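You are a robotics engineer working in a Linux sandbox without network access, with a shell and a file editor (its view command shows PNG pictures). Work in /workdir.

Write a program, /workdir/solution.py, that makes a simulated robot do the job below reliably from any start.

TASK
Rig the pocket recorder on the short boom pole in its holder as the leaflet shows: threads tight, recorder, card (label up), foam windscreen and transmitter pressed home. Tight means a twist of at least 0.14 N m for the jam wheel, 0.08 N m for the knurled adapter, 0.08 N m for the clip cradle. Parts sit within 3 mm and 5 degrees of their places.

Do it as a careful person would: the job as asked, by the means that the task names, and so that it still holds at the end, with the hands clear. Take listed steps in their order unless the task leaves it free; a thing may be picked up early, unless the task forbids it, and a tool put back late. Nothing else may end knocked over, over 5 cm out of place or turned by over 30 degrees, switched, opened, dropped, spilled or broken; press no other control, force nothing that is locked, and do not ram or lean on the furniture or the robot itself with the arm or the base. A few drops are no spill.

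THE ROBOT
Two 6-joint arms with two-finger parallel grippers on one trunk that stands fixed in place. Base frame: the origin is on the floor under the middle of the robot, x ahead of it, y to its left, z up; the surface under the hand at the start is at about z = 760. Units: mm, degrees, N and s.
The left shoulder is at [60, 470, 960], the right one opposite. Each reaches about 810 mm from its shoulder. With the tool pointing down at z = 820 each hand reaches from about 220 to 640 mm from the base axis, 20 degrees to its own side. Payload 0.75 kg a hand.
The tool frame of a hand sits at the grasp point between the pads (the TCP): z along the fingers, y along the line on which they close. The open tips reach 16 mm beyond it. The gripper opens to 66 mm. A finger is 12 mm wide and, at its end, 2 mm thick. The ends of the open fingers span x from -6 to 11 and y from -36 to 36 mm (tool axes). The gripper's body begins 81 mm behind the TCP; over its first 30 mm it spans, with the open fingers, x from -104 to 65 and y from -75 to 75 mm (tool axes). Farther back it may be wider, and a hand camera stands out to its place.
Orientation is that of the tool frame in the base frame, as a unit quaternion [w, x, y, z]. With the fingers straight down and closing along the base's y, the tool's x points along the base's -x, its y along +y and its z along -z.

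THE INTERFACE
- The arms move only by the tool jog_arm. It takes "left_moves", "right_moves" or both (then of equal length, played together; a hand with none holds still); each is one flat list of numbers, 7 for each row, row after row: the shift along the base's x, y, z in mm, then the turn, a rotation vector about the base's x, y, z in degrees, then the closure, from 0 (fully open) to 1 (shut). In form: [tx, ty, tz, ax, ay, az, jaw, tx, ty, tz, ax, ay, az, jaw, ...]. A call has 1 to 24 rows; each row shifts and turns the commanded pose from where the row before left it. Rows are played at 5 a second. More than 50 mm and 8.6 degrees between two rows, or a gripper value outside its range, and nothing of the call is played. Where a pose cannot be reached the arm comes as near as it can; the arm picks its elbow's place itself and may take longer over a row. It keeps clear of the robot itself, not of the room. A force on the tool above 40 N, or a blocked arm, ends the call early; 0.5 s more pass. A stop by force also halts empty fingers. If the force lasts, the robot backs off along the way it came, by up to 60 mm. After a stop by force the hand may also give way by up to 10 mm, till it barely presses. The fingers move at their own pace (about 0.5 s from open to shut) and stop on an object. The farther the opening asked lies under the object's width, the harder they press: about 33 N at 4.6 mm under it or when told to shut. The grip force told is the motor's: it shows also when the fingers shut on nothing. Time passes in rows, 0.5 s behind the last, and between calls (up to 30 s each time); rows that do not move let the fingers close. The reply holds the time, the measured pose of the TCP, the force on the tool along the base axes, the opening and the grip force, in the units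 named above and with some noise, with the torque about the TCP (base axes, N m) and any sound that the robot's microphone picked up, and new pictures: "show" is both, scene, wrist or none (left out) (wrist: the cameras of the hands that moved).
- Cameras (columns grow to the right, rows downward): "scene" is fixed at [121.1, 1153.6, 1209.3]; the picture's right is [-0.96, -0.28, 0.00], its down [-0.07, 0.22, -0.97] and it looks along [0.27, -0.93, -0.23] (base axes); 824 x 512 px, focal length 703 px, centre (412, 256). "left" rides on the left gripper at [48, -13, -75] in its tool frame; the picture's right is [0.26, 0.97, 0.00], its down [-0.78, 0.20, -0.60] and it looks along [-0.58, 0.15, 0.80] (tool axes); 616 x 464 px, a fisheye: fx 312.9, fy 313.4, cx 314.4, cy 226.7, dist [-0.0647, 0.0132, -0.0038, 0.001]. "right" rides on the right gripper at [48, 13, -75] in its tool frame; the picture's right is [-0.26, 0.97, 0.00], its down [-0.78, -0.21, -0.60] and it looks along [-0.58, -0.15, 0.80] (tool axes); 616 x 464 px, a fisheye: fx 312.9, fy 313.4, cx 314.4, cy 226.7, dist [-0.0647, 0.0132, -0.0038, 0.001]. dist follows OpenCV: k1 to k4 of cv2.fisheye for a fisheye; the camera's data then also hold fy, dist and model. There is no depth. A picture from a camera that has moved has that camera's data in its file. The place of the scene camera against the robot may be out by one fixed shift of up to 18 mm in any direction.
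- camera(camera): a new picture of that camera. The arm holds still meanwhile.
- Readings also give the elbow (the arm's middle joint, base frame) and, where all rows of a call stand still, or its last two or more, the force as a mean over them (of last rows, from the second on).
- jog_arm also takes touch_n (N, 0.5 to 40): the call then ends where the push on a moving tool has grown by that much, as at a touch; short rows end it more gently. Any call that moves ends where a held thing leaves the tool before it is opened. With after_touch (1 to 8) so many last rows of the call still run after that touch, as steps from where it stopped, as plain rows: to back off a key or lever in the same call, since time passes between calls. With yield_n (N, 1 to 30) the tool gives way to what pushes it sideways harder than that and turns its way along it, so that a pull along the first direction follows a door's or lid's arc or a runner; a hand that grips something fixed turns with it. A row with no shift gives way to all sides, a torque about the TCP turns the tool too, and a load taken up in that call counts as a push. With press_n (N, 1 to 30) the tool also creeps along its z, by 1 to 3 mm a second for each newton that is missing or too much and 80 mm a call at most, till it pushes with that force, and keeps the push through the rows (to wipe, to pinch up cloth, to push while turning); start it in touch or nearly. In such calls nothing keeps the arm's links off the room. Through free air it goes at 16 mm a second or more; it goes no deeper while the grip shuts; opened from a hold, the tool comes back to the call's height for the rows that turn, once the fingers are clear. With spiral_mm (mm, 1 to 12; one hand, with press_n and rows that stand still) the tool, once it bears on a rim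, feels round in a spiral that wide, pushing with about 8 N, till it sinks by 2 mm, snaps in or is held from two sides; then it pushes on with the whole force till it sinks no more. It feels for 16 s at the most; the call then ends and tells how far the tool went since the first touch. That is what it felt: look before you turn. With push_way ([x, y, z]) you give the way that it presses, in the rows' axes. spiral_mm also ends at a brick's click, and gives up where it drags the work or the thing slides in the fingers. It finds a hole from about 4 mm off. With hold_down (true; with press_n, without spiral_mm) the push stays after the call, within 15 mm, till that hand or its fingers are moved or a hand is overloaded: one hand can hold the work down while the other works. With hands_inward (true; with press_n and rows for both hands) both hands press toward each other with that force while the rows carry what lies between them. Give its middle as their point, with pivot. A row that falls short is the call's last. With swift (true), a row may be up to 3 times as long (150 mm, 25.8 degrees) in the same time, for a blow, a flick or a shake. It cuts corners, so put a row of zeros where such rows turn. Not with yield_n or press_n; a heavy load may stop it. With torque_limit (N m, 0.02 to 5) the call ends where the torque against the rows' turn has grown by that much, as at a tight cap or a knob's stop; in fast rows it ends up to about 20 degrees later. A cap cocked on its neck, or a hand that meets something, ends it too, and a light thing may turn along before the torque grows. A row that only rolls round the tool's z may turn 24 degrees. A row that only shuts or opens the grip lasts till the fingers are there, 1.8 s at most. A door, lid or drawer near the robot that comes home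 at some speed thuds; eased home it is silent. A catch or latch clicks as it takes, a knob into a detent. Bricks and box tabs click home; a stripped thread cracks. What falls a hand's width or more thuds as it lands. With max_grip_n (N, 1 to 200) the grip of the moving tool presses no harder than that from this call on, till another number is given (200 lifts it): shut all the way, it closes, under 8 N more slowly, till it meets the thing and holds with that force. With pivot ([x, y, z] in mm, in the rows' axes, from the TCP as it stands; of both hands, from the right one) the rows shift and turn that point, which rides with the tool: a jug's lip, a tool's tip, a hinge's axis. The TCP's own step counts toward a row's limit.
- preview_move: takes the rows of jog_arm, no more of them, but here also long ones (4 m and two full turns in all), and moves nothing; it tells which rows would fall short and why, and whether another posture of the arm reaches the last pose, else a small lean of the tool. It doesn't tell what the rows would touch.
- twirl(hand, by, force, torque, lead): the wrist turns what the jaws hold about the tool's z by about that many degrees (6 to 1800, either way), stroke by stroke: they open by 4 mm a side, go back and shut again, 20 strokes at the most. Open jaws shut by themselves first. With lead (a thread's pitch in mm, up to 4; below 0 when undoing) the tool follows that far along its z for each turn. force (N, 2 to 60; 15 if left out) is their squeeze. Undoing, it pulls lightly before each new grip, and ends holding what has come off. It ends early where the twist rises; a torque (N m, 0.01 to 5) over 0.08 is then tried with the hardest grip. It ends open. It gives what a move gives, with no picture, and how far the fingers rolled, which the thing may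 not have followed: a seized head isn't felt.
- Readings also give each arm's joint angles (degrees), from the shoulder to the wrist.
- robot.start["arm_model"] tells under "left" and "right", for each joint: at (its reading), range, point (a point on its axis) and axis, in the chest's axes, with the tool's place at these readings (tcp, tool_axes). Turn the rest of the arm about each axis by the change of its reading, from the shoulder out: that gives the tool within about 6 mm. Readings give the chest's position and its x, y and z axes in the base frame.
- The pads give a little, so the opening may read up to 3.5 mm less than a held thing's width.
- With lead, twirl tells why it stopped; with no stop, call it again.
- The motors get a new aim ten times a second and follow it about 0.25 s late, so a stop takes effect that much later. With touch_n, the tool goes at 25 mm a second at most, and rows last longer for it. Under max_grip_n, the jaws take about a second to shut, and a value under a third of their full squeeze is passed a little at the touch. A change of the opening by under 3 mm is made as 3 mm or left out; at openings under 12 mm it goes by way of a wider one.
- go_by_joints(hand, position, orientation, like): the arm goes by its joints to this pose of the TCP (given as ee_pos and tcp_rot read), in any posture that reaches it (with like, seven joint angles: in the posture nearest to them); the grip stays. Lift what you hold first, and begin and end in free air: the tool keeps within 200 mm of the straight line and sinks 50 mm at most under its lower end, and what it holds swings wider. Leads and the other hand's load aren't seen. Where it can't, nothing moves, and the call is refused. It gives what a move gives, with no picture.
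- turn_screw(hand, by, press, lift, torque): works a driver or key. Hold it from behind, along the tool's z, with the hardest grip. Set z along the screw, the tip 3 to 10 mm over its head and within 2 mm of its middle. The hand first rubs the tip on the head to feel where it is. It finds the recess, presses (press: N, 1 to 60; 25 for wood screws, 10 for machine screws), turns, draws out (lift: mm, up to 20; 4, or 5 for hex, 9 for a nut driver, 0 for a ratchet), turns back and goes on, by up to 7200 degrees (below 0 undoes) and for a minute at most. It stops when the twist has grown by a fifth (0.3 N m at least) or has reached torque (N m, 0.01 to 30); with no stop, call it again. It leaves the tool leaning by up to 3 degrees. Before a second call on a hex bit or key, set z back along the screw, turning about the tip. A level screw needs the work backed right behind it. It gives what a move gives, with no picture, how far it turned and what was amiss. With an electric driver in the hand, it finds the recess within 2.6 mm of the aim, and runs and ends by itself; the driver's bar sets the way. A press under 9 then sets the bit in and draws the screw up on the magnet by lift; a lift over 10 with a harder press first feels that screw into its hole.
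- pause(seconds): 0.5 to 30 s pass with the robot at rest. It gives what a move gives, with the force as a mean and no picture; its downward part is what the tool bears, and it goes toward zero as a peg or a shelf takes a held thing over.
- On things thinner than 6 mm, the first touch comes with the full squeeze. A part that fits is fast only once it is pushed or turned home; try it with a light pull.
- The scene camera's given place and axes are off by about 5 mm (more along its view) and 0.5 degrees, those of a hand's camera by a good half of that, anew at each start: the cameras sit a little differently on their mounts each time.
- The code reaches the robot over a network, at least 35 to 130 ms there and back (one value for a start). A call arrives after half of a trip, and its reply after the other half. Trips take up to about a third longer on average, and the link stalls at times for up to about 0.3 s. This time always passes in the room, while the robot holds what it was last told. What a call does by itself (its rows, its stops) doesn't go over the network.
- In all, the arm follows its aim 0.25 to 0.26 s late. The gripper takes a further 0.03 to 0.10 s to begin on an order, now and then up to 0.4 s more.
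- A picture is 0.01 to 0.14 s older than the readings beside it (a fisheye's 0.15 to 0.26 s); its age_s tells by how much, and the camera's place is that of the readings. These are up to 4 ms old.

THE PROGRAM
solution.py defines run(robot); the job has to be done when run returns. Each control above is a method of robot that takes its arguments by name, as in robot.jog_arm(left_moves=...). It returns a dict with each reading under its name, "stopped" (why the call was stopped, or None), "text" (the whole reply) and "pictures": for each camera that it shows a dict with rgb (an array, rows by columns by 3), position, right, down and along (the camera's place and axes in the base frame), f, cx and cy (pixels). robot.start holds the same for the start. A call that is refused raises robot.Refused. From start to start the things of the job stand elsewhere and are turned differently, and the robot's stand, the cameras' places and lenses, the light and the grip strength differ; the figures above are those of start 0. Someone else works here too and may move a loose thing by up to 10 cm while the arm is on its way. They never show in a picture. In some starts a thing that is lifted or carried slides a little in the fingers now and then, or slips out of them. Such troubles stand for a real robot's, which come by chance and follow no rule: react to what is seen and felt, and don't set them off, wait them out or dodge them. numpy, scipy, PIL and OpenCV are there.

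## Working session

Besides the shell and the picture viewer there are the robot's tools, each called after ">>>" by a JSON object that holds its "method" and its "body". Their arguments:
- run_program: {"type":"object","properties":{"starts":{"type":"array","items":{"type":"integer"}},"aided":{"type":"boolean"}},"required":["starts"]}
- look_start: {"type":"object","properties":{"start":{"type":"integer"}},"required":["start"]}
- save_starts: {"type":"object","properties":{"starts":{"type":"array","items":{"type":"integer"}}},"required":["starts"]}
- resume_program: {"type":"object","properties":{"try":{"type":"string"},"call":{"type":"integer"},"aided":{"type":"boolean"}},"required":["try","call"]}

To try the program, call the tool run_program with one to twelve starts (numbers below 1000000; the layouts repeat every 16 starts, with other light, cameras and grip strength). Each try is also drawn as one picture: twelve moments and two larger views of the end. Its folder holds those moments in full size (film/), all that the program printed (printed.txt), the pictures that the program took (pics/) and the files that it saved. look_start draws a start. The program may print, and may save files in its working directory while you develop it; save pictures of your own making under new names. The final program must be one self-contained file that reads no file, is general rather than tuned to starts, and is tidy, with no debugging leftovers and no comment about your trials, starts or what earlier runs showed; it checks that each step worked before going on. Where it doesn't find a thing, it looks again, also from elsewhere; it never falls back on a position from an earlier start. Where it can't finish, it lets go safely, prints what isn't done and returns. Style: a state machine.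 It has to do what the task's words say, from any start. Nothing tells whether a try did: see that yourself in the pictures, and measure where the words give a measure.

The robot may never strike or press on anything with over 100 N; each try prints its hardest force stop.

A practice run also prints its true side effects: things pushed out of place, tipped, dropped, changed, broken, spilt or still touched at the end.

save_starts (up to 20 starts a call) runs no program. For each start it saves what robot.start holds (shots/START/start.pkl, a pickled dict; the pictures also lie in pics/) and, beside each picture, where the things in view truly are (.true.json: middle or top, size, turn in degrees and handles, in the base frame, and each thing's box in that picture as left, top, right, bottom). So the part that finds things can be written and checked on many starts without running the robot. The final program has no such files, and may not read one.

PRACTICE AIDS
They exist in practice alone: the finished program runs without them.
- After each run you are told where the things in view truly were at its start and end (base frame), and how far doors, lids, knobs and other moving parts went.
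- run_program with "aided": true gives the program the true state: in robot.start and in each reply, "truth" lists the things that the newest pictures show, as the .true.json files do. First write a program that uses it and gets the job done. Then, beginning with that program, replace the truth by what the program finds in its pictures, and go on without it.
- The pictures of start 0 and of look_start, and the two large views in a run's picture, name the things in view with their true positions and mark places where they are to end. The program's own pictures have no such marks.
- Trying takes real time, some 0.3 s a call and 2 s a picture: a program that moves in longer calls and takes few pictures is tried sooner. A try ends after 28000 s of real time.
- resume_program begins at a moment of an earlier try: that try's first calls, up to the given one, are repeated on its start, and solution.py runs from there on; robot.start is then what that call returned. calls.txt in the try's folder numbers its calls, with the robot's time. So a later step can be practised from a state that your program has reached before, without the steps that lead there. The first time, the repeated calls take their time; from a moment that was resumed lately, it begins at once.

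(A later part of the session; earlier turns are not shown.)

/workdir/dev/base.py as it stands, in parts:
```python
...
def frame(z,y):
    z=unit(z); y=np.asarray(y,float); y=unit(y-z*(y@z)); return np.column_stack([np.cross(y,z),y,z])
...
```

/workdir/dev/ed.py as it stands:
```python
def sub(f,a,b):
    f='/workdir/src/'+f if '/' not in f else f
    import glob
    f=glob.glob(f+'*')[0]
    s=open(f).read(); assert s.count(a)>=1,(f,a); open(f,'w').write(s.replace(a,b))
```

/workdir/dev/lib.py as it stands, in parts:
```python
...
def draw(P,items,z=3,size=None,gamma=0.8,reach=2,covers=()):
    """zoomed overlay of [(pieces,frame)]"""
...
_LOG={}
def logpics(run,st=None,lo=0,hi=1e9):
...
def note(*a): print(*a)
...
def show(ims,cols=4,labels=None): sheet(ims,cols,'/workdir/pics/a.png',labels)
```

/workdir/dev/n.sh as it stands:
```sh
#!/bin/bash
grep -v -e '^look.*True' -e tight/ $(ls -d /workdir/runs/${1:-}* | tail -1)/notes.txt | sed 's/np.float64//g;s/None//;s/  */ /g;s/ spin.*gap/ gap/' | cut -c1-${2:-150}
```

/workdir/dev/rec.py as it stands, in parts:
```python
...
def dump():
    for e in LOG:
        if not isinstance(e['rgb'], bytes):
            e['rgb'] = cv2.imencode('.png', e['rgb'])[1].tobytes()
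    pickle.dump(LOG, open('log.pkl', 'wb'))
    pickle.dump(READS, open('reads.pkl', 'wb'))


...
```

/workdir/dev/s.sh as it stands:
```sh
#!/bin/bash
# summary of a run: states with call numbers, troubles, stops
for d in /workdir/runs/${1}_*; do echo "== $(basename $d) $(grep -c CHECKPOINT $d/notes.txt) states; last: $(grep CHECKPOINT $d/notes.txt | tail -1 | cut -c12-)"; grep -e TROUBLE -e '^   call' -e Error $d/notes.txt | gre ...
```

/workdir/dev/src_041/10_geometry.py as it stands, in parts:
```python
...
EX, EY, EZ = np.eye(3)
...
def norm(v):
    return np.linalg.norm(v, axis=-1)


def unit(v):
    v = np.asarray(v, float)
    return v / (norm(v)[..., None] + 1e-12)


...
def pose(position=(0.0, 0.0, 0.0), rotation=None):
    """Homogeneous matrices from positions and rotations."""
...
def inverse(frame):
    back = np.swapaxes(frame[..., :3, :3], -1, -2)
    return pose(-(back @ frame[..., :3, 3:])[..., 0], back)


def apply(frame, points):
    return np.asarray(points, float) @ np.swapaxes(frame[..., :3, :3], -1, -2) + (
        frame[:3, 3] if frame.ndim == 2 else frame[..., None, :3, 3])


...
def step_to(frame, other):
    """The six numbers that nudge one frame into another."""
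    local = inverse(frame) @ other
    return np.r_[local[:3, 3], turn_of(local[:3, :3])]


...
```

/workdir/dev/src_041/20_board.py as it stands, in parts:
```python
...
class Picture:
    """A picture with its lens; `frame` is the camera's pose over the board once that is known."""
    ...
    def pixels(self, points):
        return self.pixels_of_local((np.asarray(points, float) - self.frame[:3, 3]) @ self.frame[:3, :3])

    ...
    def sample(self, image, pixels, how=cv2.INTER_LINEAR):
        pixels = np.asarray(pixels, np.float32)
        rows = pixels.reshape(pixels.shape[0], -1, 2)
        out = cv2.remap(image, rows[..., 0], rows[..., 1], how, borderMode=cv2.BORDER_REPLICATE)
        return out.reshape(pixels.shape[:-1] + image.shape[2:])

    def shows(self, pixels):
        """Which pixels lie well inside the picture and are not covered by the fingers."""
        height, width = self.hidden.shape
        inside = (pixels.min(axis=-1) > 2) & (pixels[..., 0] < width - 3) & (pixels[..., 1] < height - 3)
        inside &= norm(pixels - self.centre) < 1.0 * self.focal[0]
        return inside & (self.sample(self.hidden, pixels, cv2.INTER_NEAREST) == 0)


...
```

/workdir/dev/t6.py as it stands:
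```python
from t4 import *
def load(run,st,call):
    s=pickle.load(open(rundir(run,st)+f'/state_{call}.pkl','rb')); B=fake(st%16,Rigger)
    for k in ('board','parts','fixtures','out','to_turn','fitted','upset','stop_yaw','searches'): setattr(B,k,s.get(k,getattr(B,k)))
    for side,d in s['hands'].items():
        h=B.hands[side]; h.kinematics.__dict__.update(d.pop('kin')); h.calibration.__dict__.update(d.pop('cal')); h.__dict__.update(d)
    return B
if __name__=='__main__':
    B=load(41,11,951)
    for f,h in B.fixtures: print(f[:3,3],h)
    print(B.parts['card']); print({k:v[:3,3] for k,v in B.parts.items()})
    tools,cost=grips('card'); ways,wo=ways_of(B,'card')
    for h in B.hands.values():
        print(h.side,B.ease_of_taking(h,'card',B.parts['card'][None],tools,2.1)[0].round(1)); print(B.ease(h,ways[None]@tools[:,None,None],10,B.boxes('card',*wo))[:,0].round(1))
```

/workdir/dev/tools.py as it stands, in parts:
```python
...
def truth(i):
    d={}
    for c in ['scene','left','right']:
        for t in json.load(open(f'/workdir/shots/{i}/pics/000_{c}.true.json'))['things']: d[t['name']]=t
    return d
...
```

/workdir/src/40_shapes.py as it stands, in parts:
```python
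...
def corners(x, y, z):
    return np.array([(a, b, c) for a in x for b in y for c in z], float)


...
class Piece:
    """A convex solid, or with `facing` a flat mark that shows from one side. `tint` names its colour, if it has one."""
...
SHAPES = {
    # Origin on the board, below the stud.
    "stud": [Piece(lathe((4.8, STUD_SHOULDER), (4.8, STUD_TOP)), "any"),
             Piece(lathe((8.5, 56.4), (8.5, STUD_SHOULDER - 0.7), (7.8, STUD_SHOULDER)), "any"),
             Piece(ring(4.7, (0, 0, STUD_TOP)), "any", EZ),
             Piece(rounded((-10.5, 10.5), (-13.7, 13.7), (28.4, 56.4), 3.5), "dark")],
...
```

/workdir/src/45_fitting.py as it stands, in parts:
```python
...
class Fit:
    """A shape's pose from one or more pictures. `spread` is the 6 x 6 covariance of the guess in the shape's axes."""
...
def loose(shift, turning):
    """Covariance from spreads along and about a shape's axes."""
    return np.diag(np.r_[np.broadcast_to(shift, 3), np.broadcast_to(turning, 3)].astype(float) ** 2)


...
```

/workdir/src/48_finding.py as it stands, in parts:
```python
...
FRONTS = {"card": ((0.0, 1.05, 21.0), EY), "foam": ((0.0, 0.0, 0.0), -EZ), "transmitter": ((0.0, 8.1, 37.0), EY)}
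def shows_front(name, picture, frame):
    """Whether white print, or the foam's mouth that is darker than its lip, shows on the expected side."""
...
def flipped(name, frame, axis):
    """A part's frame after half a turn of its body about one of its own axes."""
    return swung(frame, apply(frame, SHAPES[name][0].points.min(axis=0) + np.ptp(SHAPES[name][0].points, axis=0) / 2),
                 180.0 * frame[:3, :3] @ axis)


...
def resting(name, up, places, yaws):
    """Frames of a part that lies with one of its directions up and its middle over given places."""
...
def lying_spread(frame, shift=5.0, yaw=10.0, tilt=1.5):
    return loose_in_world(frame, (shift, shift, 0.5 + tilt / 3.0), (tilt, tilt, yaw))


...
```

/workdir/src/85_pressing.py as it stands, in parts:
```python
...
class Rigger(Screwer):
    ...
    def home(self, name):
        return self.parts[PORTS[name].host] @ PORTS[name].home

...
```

```bash
cd /workdir/dev; cp -r ../src src_045; ./s.sh 045; ./n.sh 045_start24 170 | sed -n '/CHECKPOINT.*press the card home/,$p' | grep -v "^look" | cut -c1-140 | head -150
```

```text
== 045_start17 18 states; last: 926 leave the rig tight t=1385
   call 456 jog_arm stopped in row 14 (left hand): the held thing left the tool
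TROUBLE 457 start the cradle the cradle slipped out of the fingers 
== 045_start18 18 states; last: 1167 leave the rig tight t=1843
TROUBLE 918 press the card home the card is not home 
== 045_start19 17 states; last: 872 leave the rig tight t=1300
== 045_start20 18 states; last: 986 leave the rig tight t=1546
TROUBLE 877 set in the transmitter no free way 
== 045_start21 17 states; last: 1103 leave the rig tight t=1725
== 045_start22 17 states; last: 990 leave the rig tight t=1620
== 045_start23 17 states; last: 945 leave the rig tight t=1428
== 045_start24 22 states; last: 1123 leave the rig tight t=1704
TROUBLE 740 press the card home the card is not home 
TROUBLE 808 set on the foam the front of the foam was not seen 
TROUBLE 836 set on the foam the front of the foam was not seen 
TROUBLE 867 set on the foam the front of the foam was not seen 
TROUBLE 1061 press the transmitter home the transmitter is not home 
CHECKPOINT 708 press the card home t=1079
press 0.75 709 [ 0.3 -0.4 13.9 0.3 0.1 0.1] F [1.2 4.8 0.2] 0.8
press 0.75 710 [ 0.5 -0.2 12.8 0.1 -0. -0.1] F [-3.3 -4.3 -0.1] 0.8
press 0.75 711 [ 0.3 0.1 11.5 -0.2 -0.1 -0.2] F [-3. -6.3 -0.4] 0.8
press 0.75 712 [ 0.4 -0.5 9.8 0.2 -0. 0.1] F [-4.2 -7.3 3.8] 0.8
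press 0.75 713 [ 0.3 -0.5 8. 0.1 0.1 0.1] F [-2.4 -3.9 0.4] 0.8
press 0.75 714 [ 0.2 -0.4 6.6 0.1 -0. -0. ] F [-6. -8.4 2.9] 0.8
press 0.75 715 [-0.1 -0.2 6.1 0.1 0.1 0.1] F [-5.3 -6.5 1.3] 0.8
press 1.75 716 [ 0.1 -0.2 3.8 0.1 -0. 0. ] F [-5.7 -9. 3.6] 0.8
press 1.75 717 [-0.1 0. 2.9 0. 0. 0. ] F [-4.6 -3.7 0.9] 0.8
press 1.75 718 [ 0.2 -0.3 0.8 0.3 -0. 0.1] F [-5.9 -9. 4.2] 0.8
press 1.75 719 [ 0.3 -0.3 0.2 0.1 -0. 0. ] F [-2.3 1.7 -2.3] 0.8
press 2.75 720 [ 0.1 -0.1 0.1 0.1 0.1 -0.2] F [-5.3 -0.5 0.5] 0.8
press 3.75 721 [ 0.2 -0.1 -0.1 0.1 0. -0.2] F [-5.7 -1.4 0.1] 0.8
press 4.75 722 [ 0.2 -0.1 -0.2 0.1 0. -0.2] F [-7. -5.3 1. ] 0.8
press 5.75 723 [ 0.3 -0.1 -0.2 0.1 0. -0.2] F [-9.3 -5.8 0.7] 0.8
 call 724 jog_arm ['heard: snap']
press 6.75 724 [ 0.5 -0.2 -0.8 0. -0.1 -0.1] F [-10.4 -6.8 0.5] 0.8
recorder [-0.5 -1.3 -0.2 -0.1 -0. -0. ] -179.0 0.65 stack [76.1 -0.2] 0.71
fit card [ 0.3 0.7 4.6 -0.2 -0.2 -0.2] 0.6
TROUBLE 740 press the card home the card is not home 
 TRUE clip cradle [489.0, 102.0, 902.0] -179.0 0
 TRUE recorder card [471.0, 67.0, 919.0] 90.0 90
CHECKPOINT 745 press the card home t=1131
recorder [-0.6 -1. -0.1 -0.1 0.2 0. ] -178.8 0.62 stack [75.8 -0.2] 0.53
fit card [-0.4 0.2 1.4 0.2 0. 0.6] 0.68
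 TRUE clip cradle [489.0, 102.0, 902.0] -179.0 0
 TRUE recorder card [471.0, 67.0, 919.0] 90.0 90
CHECKPOINT 758 keep the rig tight t=1147
CHECKPOINT 759 set on the foam t=1147
find foam 243 (array([ 50.6, -301.2, 21. ]), array([-0., 1., -0.]), 0.62, 'TRUTH [-0.4 -1.3 -0.1] tilt 90/90')
squarely 0.74
front 30.032305 48.808857
plan foam right grip [ 0. -1. 0.1] [0. 0.1 1. ] 58.0 relay (array([ 9.4, -195.9, 21.2]), array([0., 1., 0.]))
refit foam [-0.1 0.5 -0.1 0.2 -0. 0.2] 0.85 1.0 TRUTH [-0.5 -1.4 0.3] tilt 90/90
take foam [ 0.7 -0.3 -0.8 -0.1 -0. 0.1] [0.1 0. 1.2]
inspect foam [-0.2 -0.9 -0.8 -1.7 0.2 0.1] 0.8 0.72 37.8 TRUTH [-1.8 -1.1 -0.2] tilt 89/90
inspect foam [ 0.2 -0.3 -0.1 -0.9 -0.4 0.2] 0.84 0.73 37.8 TRUTH [0.1 0.8 0.2] tilt 88/91
find foam 240 (array([ 9.8, -193.7, 21.4]), array([-0., 1., -0.]), 0.66, 'TRUTH [-0.8 0.3 0.1] tilt 90/90')
squarely 0.66
front 65.362206 65.33393
squarely 0.73
front 61.0661 33.13395
squarely 0.08
squarely 0.52
front 71.55339 48.664066
TROUBLE 808 set on the foam the front of the foam was not seen 
 TRUE foam windscreen [425.0, -118.0, 792.0] -177.0 90
CHECKPOINT 813 set on the foam t=1228
find foam 240 (array([ 9.9, -193.7, 21.1]), array([-0., 1., -0.]), 0.63, 'TRUTH [-0.8 0.4 -0.1] tilt 90/90')
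squarely 0.69
front 64.2265 67.026215
squarely 0.77
front 76.69773 39.01454
squarely 0.14
squarely 0.34
front 68.217674 57.191547
TROUBLE 836 set on the foam the front of the foam was not seen 
 TRUE foam windscreen [425.0, -118.0, 792.0] -177.0 90
CHECKPOINT 841 set on the foam t=1274
find foam 240 (array([ 12.3, -241.4, 20.9]), array([ 0., 1., -0.]), 0.63, 'TRUTH [-0.8 0.6 -0.1] tilt 90/90')
squarely 0.76
front 87.356895 45.911667
squarely 0.73
front 52.85794 61.053387
squarely 0.44
front 59.72332 44.06759
squarely 0.19
TROUBLE 867 set on the foam the front of the foam was not seen 
 TRUE foam windscreen [425.0, -118.0, 792.0] -177.0 90
CHECKPOINT 872 set on the foam t=1328
find foam 240 (array([ 9.8, -193.7, 21.4]), array([-0., 1., -0.]), 0.64, 'TRUTH [-0.8 0.4 0.3] tilt 90/90')
squarely 0.58
front 71.54807 69.040085
squarely 0.75
front 80.82881 43.11148
squarely 0.5
front 25.584257 65.08601
plan foam right grip [ 0. -0.7 -0.7] [-0. 0.7 -0.7] 58.0 direct 
refit foam [ 0.3 -0.1 0.3 0.3 -0.5 -0.2] 0.68 1.0 TRUTH [-0.7 0.1 0.1] tilt 90/90
take foam [-0.3 0.8 -0.4 -0.1 -0.1 0.1] [-4.3 -2.6 2.7]
inspect foam [-0.2 -0.6 -1.2 -1.5 0.4 0.2] 0.73 0.75 38.6 TRUTH [-0.7 0.4 -0.4] tilt 88/90
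inspect foam [ 0.2 -0.4 0. 0.4 -0.3 -0.1] 0.62 0.75 38.6 TRUTH [-0.4 1. -0.1] tilt 90/91
sight [ 0.1 -0.3 0.4 0. -0. -0. ] 0.56 0.07
inspect foam [0.1 1.4 0.1 0.8 0.2 0.2] 0.75 0.78 56.9 TRUTH [0.5 0.9 0.6] tilt 90/91
sight [ 0. -0.2 0.9 0. -0. -0. ] 0.55 0.15
inspect foam [ 0.2 0.2 0.1 0.1 -0.4 0.3] 0.77 0.79 56.9 TRUTH [-0.1 0.1 1. ] tilt 90/90
sight [ 0. 0.2 0.1 0. -0. -0. ] 0.58 0.15
near 920 [-1.3 -0. 31.3 0.8 -0.8 0.5] F [-1.2 0.2 -0.3] 56.9
enter 0 0 921 [-1.2 0.1 25.5 0.8 -1.4 1.4] F [-3.8 -3. -0.5] 56.9
enter 0 0 922 [-0.4 -0.8 26.5 0.4 -1.8 1.4] F [-2.6 -2.6 -0.6] 56.9
enter 0.75 0 923 [-0.2 2. 24.7 0.9 -1.7 1.4] F [ 0.3 -0.5 0.3] 56.9
enter 0.75 0 924 [-0.9 -0.1 26.2 0.3 -1.5 1.4] F [-2.3 -1.3 -0.9] 56.9
enter 2.5 0 925 [-2.2 0.5 24. 0.4 -1.5 1.3] F [-3.2 -4. 0.1] 56.9
enter 2.5 0 926 [-1.7 0.3 23. 0.2 -1.8 1.7] F [-2.5 -1.6 -1. ] 56.9
enter 2.5 0 927 [-0.8 0.9 19.1 -0.1 0.2 0.1] F [-7.2 -7.1 -1. ] 56.9
inspect foam [-0. -0.1 0. 0.2 0.2 -0. ] 0.73 0.78 56.9 TRUTH [0.3 0.9 0.4] tilt 90/90
 TRUE foam windscreen [491.0, -9.0, 919.0] -178.0 90
CHECKPOINT 930 press the foam home t=1411
press 1.25 931 [-0.8 0.1 15. 0.1 0.3 -0.1] F [-7.5 -7.4 -1. ] 56.9
press 1.25 932 [-0.7 0.2 9.6 0.2 0.3 -0. ] F [-7.9 -7.1 -1.1] 56.9
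press 1.25 933 [-0.8 0.3 5.3 0.1 0.3 -0.1] F [-6.2 -6.4 -1.4] 56.9
press 1.25 934 [0.5 0.4 0.9 0.1 0. 0.4] F [-1.3 -3.7 1.6] 56.9
press 1.25 935 [ 0.5 0.1 0.8 -0.1 -0.1 -0. ] F [-9.2 -9.4 -0.3] 56.9
press 2.35 936 [ 0.6 -0.1 0.5 -0.1 0. -0.1] F [ -9.8 -10.6 0.3] 56.9
 call 937 jog_arm ['heard: snap']
press 3.45 937 [ 0.5 -0.6 -0.3 0. -0.2 -0.2] F [-2.6 -6.5 1.5] 56.9
recorder [-0.7 -0.8 -0.1 0.2 0.2 -0. ] -179.0 0.69 stack [76.2 -0. ] 0.72
fit foam [-0.2 0.2 0. 0.8 -0.2 -0.3] 0.6
 TRUE clip cradle [489.0, 102.0, 902.0] -179.0 0
 TRUE foam windscreen [491.0, 11.0, 918.0] -179.0 90
CHECKPOINT 956 set in the transmitter t=1451
find transmitter 239 (array([ -61.5, -160.6, 8.4]), array([-0., 1., 0.]), 0.85, 'TRUTH [-0.5 -0.5 0.5] tilt 89/90')
plug [[1.5, 8.4], [0.2, 0.4]]
plan transmitter left grip [ 0. -0.9 -0.4] [ 0. -0.4 0.9] 20.0 direct 
refit transmitter [-0.1 -0.5 -0.2 0.5 -0. -0.4] 0.91 1.0 TRUTH [-0.2 -0.4 -0.3] tilt 90/90
take transmitter [ 1.5 0.8 -0.5 -0. 0.1 0. ] [-3.1 9.5 3. ]
inspect transmitter [-0.6 0.2 -0.7 -0.3 0.3 0.3] 0.93 0.62 18.7 TRUTH [-0.5 -0.6 -0.1] tilt 89/90
inspect transmitter [ 0.5 -0.2 1.1 -0.1 -0.2 0.1] 0.83 0.63 18.7 TRUTH [-0.4 2.1 1.6] tilt 90/88
sight [-0. 0. 0.5 -0. 0. -0. ] 0.74 0.53
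inspect transmitter [-0.1 -1.7 0.4 -2.6 0.1 0. ] 0.8 0.63 18.7 TRUTH [-0.2 2.1 1. ] tilt 87/87
sight [ 0.2 0.1 -0. -0.1 0. -0. ] 0.55 0.58
inspect transmitter [-0.1 -0.1 0.1 -0.5 0.1 -0. ] 0.76 0.63 18.7 TRUTH [-0.3 1.9 1.4] tilt 87/88
sight [-0. -0.2 -0. -0. 0. -0. ] 0.58 0.53
near 989 [-0.3 0.6 19.7 -2.1 0.3 -0.4] F [0. 0.7 0.8] 18.7
enter 0 0 990 [-1. 0. 14.9 -2.3 0.7 -1.1] F [-2.7 2.2 0.1] 18.7
enter 0 0 991 [-0.7 0.1 14.9 -2.3 0.7 -1.1] F [-1.4 0.4 -1.1] 18.7
enter 0.9 0 992 [-0.7 0.2 14.7 -2.4 0.7 -1.1] F [ 2.9 -1.2 -0.1] 18.7
enter 3 0 993 [-0. 0.3 14.1 -2.4 0.5 -1.1] F [-1.2 2.7 -0.1] 18.7
enter 3 1 994 [ 0.3 1. 12.7 -2.4 0.4 -1.3] F [0. 2.6 0.8] 18.7
enter 3 1 995 [ 0.3 1.1 11.9 -2.6 0.5 -1.4] F [ 0.9 1.3 -0.8] 18.7
enter 3 1 996 [ 0.4 0.9 12.1 -2.9 0.6 -1.4] F [-1.6 3.6 0.4] 18.7
enter 3 2 997 [-0.3 1. 11.7 -3.2 0.8 -1.8] F [3.5 2.3 0. ] 18.7
enter 4.2 1 998 [ 0.1 1. 7.2 -0.1 -0.2 -0.5] F [-4.1 5.3 -0.4] 18.7
inspect transmitter [ 0. 0.1 0.1 0. 0.1 -0. ] 0.81 0.63 18.7 TRUTH [-0.2 2.2 2. ] tilt 89/91
 TRUE plug-in transmitter [489.0, 165.0, 922.0] -180.0 91
CHECKPOINT 1001 press the transmitter home t=1521
press 1.5 1002 [-0.4 1. 7.2 -0.2 0.4 0.1] F [-9.4 9.1 1.2] 18.7
press 2.5 1003 [-0.3 1. 7.1 -0.1 -0.1 -0.2] F [-8.4 8.1 1.7] 18.7
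press 3.5 1004 [-0.3 1. 6.8 -0.3 -0.1 -0.1] F [-8.9 9. 0.2] 18.7
press 4.5 1005 [-0.4 1. 6.3 -0.3 0.2 0.1] F [-7. 9.9 1. ] 18.7
touch right [0. 1. 0.] [ 0. 0. -1.] 4.699777071290224
refit foam [-1.2 -0.5 0.2 -0.9 -0.4 0.3] 0.62 0.78 TRUTH [-0.2 0.8 0.3] tilt 89/90
touched [-0.1 3.4 -0.1 0.3 0.1 0.8] [ 1.6 1.1 -0.7]
touched [ 1.1 2.4 -0. 0.3 0.1 0.6] [-0.4 -0.3 -0.4]
touch left [-0. -1. 0.] [-0. -0. -1.] 4.699777071290224
refit transmitter [-0.1 0.2 -2. 2.7 -0.6 0. ] 0.81 1.0 TRUTH [0.1 0.1 0.8] tilt 92/91
touched [-0.7 -2.4 0.4 -0.1 -0. -0.8] [-2. 3.6 -1.7]
touched [-0.3 -2.5 0.3 -0.1 -0. -0.7] [-1.7 1.4 -1.4]
between 1025 4.5 [ 1.2 1.6 -0.5] [-7.5 -4.1 3. ] [-0.4 -1.8 -0.8] [-6.5 6.3 2.1]
```

```bash
cd /workdir/dev; ./n.sh 045_start24 170 | sed -n '/^between 1025/,/keep the\|leave the/p' | grep -v "^look" | cut -c1-140 | head -50; cat > t26.py <<'EOF'
from lib import *
ims=[];labels=[]
Ps=logpics(45,24,785,895)
F=resting('foam',EY,(9.8,-193.7),0.0)
for P in Ps:
    if P.e['load']: continue
    c=np.array([12,-218,21.]); d=norm(P.frame[:3,3]-c)
    px=P.pixels([c])[0]
    x,y=int(px[0]),int(px[1])
    im=cv2.getRectSubPix(P.rgb,(200,200),(float(x),float(y)))
    if d<185 and (P.frame[2,3]<140): ims.append((255*(im/255.)**0.6).astype(np.uint8)); labels.append(str(P.e['call']))
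show(ims,5,labels)
EOF
python t26.py
```

```text
between 1025 4.5 [ 1.2 1.6 -0.5] [-7.5 -4.1 3. ] [-0.4 -1.8 -0.8] [-6.5 6.3 2.1]
between 1027 7.0 [ 0.5 1.4 -0.4] [ -7.6 -10.9 3.9] [-0.5 -1.7 -0.4] [-0.6 8.2 2.4]
between 1029 9.5 [-0.4 1.3 -0.6] [ -8.8 -12.1 3.3] [-0.3 -1.4 -0.5] [ 0.7 12.5 0. ]
between 1031 12.0 [-1.7 1.3 -0.3] [ 0.3 -11.8 -0.4] [ 0.1 -1.2 -0.5] [-5.1 15.4 0.8]
between 1033 14.5 [-1.3 1.3 -0.2] [ 4.9 -11.8 0.8] [-0.2 -1. -0.3] [-4.1 18.6 1.1]
between 1035 17.0 [-1.3 1.2 0.1] [ 2.4 -15.6 -0.8] [-0.5 -0.7 -0.1] [-4.1 20.8 2.8]
between 1037 19.0 [-1.2 1.2 -0. ] [ 5.4 -17.5 -0.5] [-0.5 -0.1 0.1] [ 1.4 22. -1.8]
recorder [-0.2 -0.3 0.2 -0.2 0.1 0. ] -178.8 0.72 stack [76.4 -0.1] 0.59
fit transmitter [-0.2 0.5 6.2 1.6 -0.7 1.9] 0.73
TROUBLE 1061 press the transmitter home the transmitter is not home 
 TRUE clip cradle [490.0, 102.0, 902.0] -179.0 0
 TRUE plug-in transmitter [489.0, 164.0, 922.0] -179.0 91
CHECKPOINT 1066 press the transmitter home t=1618
recorder [-0.5 -0.9 0.5 -0.1 -0.2 -0. ] -178.8 0.75 stack [76.4 0.3] 0.63
fit transmitter [ 0. 0.6 5.2 2. -0.3 0.8] 0.79
touch right [0. 1. 0.] [ 0. 0. -1.] 4.699691405252722
refit foam [ 0.4 0.2 0.2 -0.5 0.8 0.3] 0.61 0.76 TRUTH [0. 0.9 0.7] tilt 89/90
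touched [ 1.7 1.6 2.9 2.2 0.2 -1.4] [-2.1 -2. -1.4]
touched [-0.2 1.5 0.1 1.4 0.2 -0.9] [ 2.1 0.1 -1.5]
touch left [-0. -1. 0.] [-0. -0. -1.] 4.699691405252722
refit transmitter [-0.4 0.4 -1.1 0.6 0.4 -0.4] 0.86 0.96 TRUTH [ 0. -0.3 1.8] tilt 92/91
touched [-1.3 -2.9 -0.5 0.1 -0. -0.7] [-1.4 3.1 0.3]
touched [ 0.5 -3.2 0.2 -0.1 -0.1 -0.2] [-2.1 0.9 -0.3]
between 1095 4.5 [-0.9 1.3 -0.3] [ 0. -2. 2.1] [-0.9 -2.5 -1.8] [-5.2 5.7 2.9]
between 1097 7.0 [-0.9 1.5 0.2] [-2.9 -7.9 1.8] [-0.9 -2.1 -1.5] [0.9 8.5 1.9]
between 1099 9.5 [-0.8 1.4 -0.1] [-1.3 -9.1 -0.2] [ 0.4 -1.2 -0.6] [ 0.8 10.4 0.9]
 call 1101 jog_arm ['heard: snap']
between 1101 12.0 [-0.8 1.3 -0.3] [ -0.7 -10.8 0.5] [ 2.6 3.1 -1.4] [-3.5 12.2 2.1]
recorder [-1.6 -0.5 -0.7 0.4 1.1 -0. ] -179.1 0.66 stack [76.4 -0.5] 0.54
fit transmitter [ 0.9 0.7 1.2 0.3 0.3 -0.3] 0.56
 TRUE clip cradle [490.0, 102.0, 902.0] -179.0 0
 TRUE plug-in transmitter [489.0, 159.0, 922.0] -179.0 91
CHECKPOINT 1123 leave the rig tight t=1704
```

View /workdir/pics/a.png

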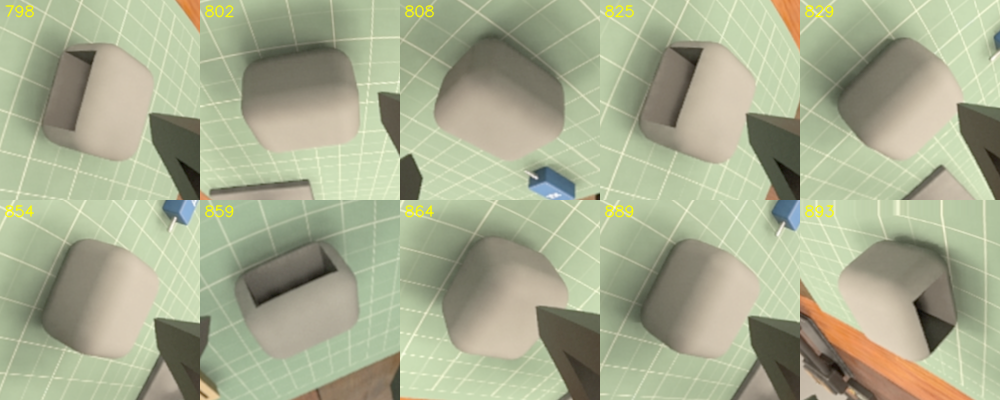

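```bash
cd /workdir/dev; cat > t27.py <<'EOF'
from lib import *
import re
out=[]
for d in sorted(glob.glob('/workdir/runs/04[15]_*')):
    run,st=map(int,re.findall(r'(\d+)_start(\d+)',d)[0])
    b=np.array(truth(st%16)['work board']['centre'],float); b[2]=771
    logpics(run,st,0,0); L=_LOG[run,st] if False else None
    import lib
    for e in lib._LOG[run,st]:
        t=[t for t in e.get('truth') or [] if t['name']=='foam windscreen']
        if not t or e['load'] or abs(t[0]['centre'][2]-792)>1: continue
        c=np.array(t[0]['centre'])-b
        if not 120<norm(e['frame'][:3,3]-c)<200: continue
        F=resting('foam',EY,c[:2],0.0); dd=F[:3,2]; F=resting('foam',EY,c[:2],t[0]['yaw']+90-math.degrees(math.atan2(dd[1],dd[0])))
        P=logpics(run,st,e['call'],e['call'])[0]
        for k,G in enumerate((F,flipped('foam',F,EY))):
            sq=unit(P.frame[:3,3]-G[:3,3])@-G[:3,2]
            if sq>0.3 and P.shows(P.pixels([G[:3,3]]))[0]:
                fit=Fit([P],SHAPES['foam'][:1],G,lying_spread(G,1.5,3.0))
                P.e=None; out.append((run,st,e['call'],k,sq,P,fit.frame))
pickle.dump([(o[:5],o[5].__dict__,o[6]) for o in out],open('/tmp/foam.pkl','wb')); print(len(out))
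EOF
python t27.py; cat > t28.py <<'EOF'
from lib import *
def metric(picture,frame):
    eye=unit(apply(inverse(frame),picture.frame[:3,3]))
    steps=[]
    for way,rim,half in ((EY,11.2,14),(-EY,11.2,14),(EX,20.3,7),(-EX,20.3,7)):
        if eye@way>-0.1:
            pts=(rim+np.arange(-4.0,4.1))[:,None,None]*way+np.linspace(-half,half,9)[:,None]*np.cross(way,EZ)
            lv=np.log(picture.sample(picture.soft,picture.pixels(apply(frame,pts))).sum(axis=-1)+12)
            steps.append((eye@way,np.median((lv[2:]-lv[:-2]).max(axis=0))))
    return max(s[1] for s in steps), max(steps)[1]
R=[[],[]]
for o,d,F in pickle.load(open('/tmp/foam.pkl','rb')):
    P=Picture.__new__(Picture); P.__dict__.update(d); R[o[3]].append((*metric(P,F),o[4],*o[:3]))
print('mouth');print(np.array(sorted(R[0]))[:12]); print('blank');print(np.array(sorted(R[1]))[-8:]); print(len(R[0]),len(R[1]))
EOF
python t28.py
```

```text
59
mouth
[[  0.18   0.18   0.32  45.    21.   917.  ]
 [  0.26   0.26   0.33  45.    23.   607.  ]
 [  0.28   0.28   0.34  41.    15.   975.  ]
 [  0.28   0.28   0.38  45.    24.   882.  ]
 [  0.28   0.23   0.32  41.     0.   858.  ]
 [  0.33   0.33   0.35  41.    15.   764.  ]
 [  0.38   0.38   0.4   45.    23.   745.  ]
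 [  0.42   0.39   0.32  45.    21.   886.  ]
 [  0.45   0.45   0.4   41.    10.   797.  ]
 [  0.47   0.47   0.39  45.    17.   770.  ]
 [  0.47   0.47   0.39  41.    11.   957.  ]
 [  0.51   0.51   0.58  45.    24.   885.  ]]
blank
[[   0.12    0.12    0.52   45.     24.    808.  ]
 [   0.12    0.12    0.74   45.     24.    802.  ]
 [   0.12    0.12    0.86   41.     15.   1006.  ]
 [   0.12    0.12    0.76   45.     24.    854.  ]
 [   0.12    0.12    0.77   45.     24.    829.  ]
 [   0.17    0.07    0.38   45.     21.    920.  ]
 [   0.28    0.09    0.43   41.     15.    972.  ]
 [   0.31    0.15    0.31   41.     10.    790.  ]]
39 20
```

```bash
cd /workdir/dev; cat > e.py <<'EOF'
from ed import sub
sub('48', '''    """Whether white print, or the foam's mouth that is darker than its lip, shows on the expected side."""
    def colours(*spans):
        return picture.sample(picture.soft, picture.pixels(apply(frame, FRONTS[name][0] + corners(*spans))))

    if name == "foam":
        mouth, lip = (np.median(colours(np.arange(-14, 15, 2), rows, (1,))) for rows in (np.arange(-2, 9), (-13, -14, -15)))
        note('front', mouth, lip)
        return mouth < 0.8 * lip
    red, green, blue = colours(np.arange(-7, 8), (0,), np.arange(-7, 7)).T + 4.0
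''', '''    """Whether white print, or the sharp near rim of the foam's mouth, shows on the expected side."""
    def colours(points):
        return picture.sample(picture.soft, picture.pixels(apply(frame, FRONTS[name][0] + points))) + 4.0

    if name == "foam":
        way = max((EX, -EX, EY, -EY), key=lambda way: way @ apply(inverse(frame), picture.frame[:3, 3]))
        rim = MOUTH * (way + np.linspace(-0.65, 0.65, 9)[:, None] * np.cross(way, EZ))
        levels = np.log(colours(rim + np.arange(-4.0, 5.0)[:, None, None] * way).sum(axis=-1))
        note('front', np.median((levels[2:] - levels[:-2]).max(axis=0)))
        return np.median((levels[2:] - levels[:-2]).max(axis=0)) > 0.22
    red, green, blue = colours(corners(np.arange(-7, 8), (0,), np.arange(-7, 7))).T
''')
sub('40', '''CLIPPED_CORNER = np''', '''MOUTH = np.array([20.3, 11.2, 0.0])
CLIPPED_CORNER = np''')
sub('40', 'Piece(corners((-20.3, 20.3), (-11.2, 11.2), (0,)), "dark", -EZ)]', 'Piece(MOUTH * corners((-1, 1), (-1, 1), (0,)), "dark", -EZ)]')
EOF
python e.py; cat > t28.py <<'EOF'
from lib import *
import lib
lib.note=lambda *a:0
R=[[],[]]
for o,d,F in pickle.load(open('/tmp/foam.pkl','rb')):
    P=Picture.__new__(Picture); P.__dict__.update(d); R[o[3]].append(shows_front('foam',P,F))
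print(np.mean(R[0]),np.mean(R[1]))
EOF
python t28.py; ./n.sh 045_start20 170 | sed -n '/CHECKPOINT.*set in the transmitter/,/^near/p' | cut -c1-160 | head -40; grep -h "^fit card" ../runs/04*/notes.txt | sed 's/  */ /g'
```

```text
0.9230769230769231 0.0
CHECKPOINT 871 set in the transmitter t=1363
find transmitter 239 (array([ -61.8, -160.4, 7.7]), array([0., 1., 0.]), 0.78, 'TRUTH [-0.7 -0.3 0. ] tilt 89/90')
plug [[6.4, 2.7], [0.2, 0.3]]
plan transmitter right grip [ 0. -0.9 0.5] [0. 0.5 0.9] 20.0 direct 
TROUBLE 877 set in the transmitter no free way 
 TRUE plug-in transmitter [275.0, -210.0, 779.0] -90.0 90
CHECKPOINT 882 set in the transmitter t=1380
find transmitter 240 (array([ -61.6, -160.5, 8. ]), array([-0., 1., 0.]), 0.8, 'TRUTH [-0.6 -0.4 -0. ] tilt 89/90')
plug [[1.8, 5.7, 3.3], [0.2, 0.3, 0.2]]
squarely 0.98
front 0.19047619047619047
plan transmitter right grip [ 0. -0.9 0.5] [0. 0.5 0.9] 20.0 direct 
refit transmitter [ 0.3 -0.1 0.1 -0.2 -0.1 -0.3] 0.69 1.0 TRUTH [-0.7 -0.7 -0.1] tilt 89/90
take transmitter [-0.8 0.3 0. -0.1 -0.1 -0. ] [1.2 0.2 3.3]
inspect transmitter [-0.4 -0.8 0.1 -1.2 0.4 0.4] 0.82 0.67 18.9 TRUTH [-0.4 -0.2 -0.2] tilt 89/91
inspect transmitter [-0. 0.8 -0.3 0.5 -0.3 -0.2] 0.72 0.67 18.9 TRUTH [0.7 0.5 0.4] tilt 90/91
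sight [-0.4 -0.3 0.5 -0.1 -0. 0.1] 0.68 0.31
inspect transmitter [ 0.1 -0.4 0. -0.6 -0.2 -0.2] 0.75 0.66 18.9 TRUTH [ 0.2 -0.2 0.6] tilt 89/91
sight [ 0.1 0.7 -0.3 0. -0. -0. ] 0.7 0.32
inspect transmitter [-0. 0. 0. -0.3 -0.1 -0.1] 0.75 0.66 18.9 TRUTH [1. 0.1 0.3] tilt 91/93
sight [-0. -0. -0. -0. -0. -0.] 0.71 0.39
near 921 [ 0.1 -2.7 18.4 1.5 -0.2 -0.3] F [ 6.8 8.8 -0.1] 18.9
fit card [-0.1 0.8 0.5 -0.5 -0. 0.2] 0.77
fit card [ 0.5 0.8 1.6 -0.4 -0.3 -0.3] 0.84
fit card [-0.2 0.6 0.1 -0.3 0.5 -0.8] 0.89
fit card [-0.1 0.1 1.4 -0. 0.5 -0. ] 0.89
fit card [0.1 0.1 2.5 0. 0.3 0.4] 0.62
fit card [-0.7 -0.2 1.6 0.1 0.1 -0. ] 0.7
fit card [-0.5 0.8 0.9 -0.6 0.2 -0. ] 0.75
fit card [-0.3 0.8 0.1 -0.6 0.1 -0.2] 0.8
fit card [ 0.3 0.3 1.6 0.2 -0. -0.6] 0.8
fit card [-0.2 -0.2 0.8 0. -0.1 -0.2] 0.69
fit card [ 0.6 -1.2 0.2 0.7 -0. -0.1] 0.67
fit card [ 0.3 0.7 4.6 -0.2 -0.2 -0.2] 0.6
fit card [-0.4 0.2 1.4 0.2 0. 0.6] 0.68
```

```bash
cd /workdir/dev; cat > t26.py <<'EOF'
from t6 import *
import lib
for st,call,lo,hi in ((24,745,726,740),(18,923,905,918)):
    B=load(45,st,call); Ps=logpics(45,st,lo,hi)[-2:]
    ims=[] if st==24 else ims
    cov=[(SHAPES['recorder'],B.parts['recorder'])]
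    for out in (0,-5,5,10):
        fit=Fit(Ps,SHAPES['card'],B.home('card')@pose(out*EZ),loose((1.5,1.5,3.0),1.5),(14,10,7,5,3,2,2),cov)
        print(st,out,step_to(B.home('card'),fit.frame),fit.quality,fit.count,fit.seen)
    for P in Ps:
        ims.append(draw(P,[(SHAPES['card'],B.parts['card'])],size=250,covers=cov)); ims.append(draw(P,[(SHAPES['card'],B.home('card'))],size=250,covers=cov))
show(ims,4)
EOF
grep CHECKPOINT.*card ../runs/045_start18/notes.txt; python t26.py
```

```text
CHECKPOINT 846 set in the card t=1336
CHECKPOINT 894 press the card home t=1410
CHECKPOINT 923 press the card home t=1453
24 0 [ 0.34  0.65  4.56 -0.2  -0.23 -0.17] 0.6038336396007172 70 0.45454545454545453
24 -5 [ 0.29  0.71 -5.2  -0.41  0.22  0.09] 0.5982171186053837 42 0.3013698630136986
24 5 [ 0.34  0.63  4.6  -0.3  -0.19 -0.33] 0.6029348978571785 71 0.45454545454545453
24 10 [ 0.36  0.63  4.64 -0.39 -0.21 -0.31] 0.5964377184163869 71 0.45454545454545453
18 0 [ 0.05  0.16  2.58 -0.    0.37  0.45] 0.6095902688108366 64 0.43243243243243246
18 -5 [ 0.25  0.69 -5.62 -0.39  0.19 -0.08] 0.5355410689932802 41 0.30985915492957744
18 5 [ 0.06  0.19  2.64 -0.06  0.4   0.41] 0.6133318123129362 64 0.43243243243243246
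18 10 [ 0.32  0.3   7.61 -0.26 -0.13  0.19] 0.39209799129436235 79 0.5064935064935064
```

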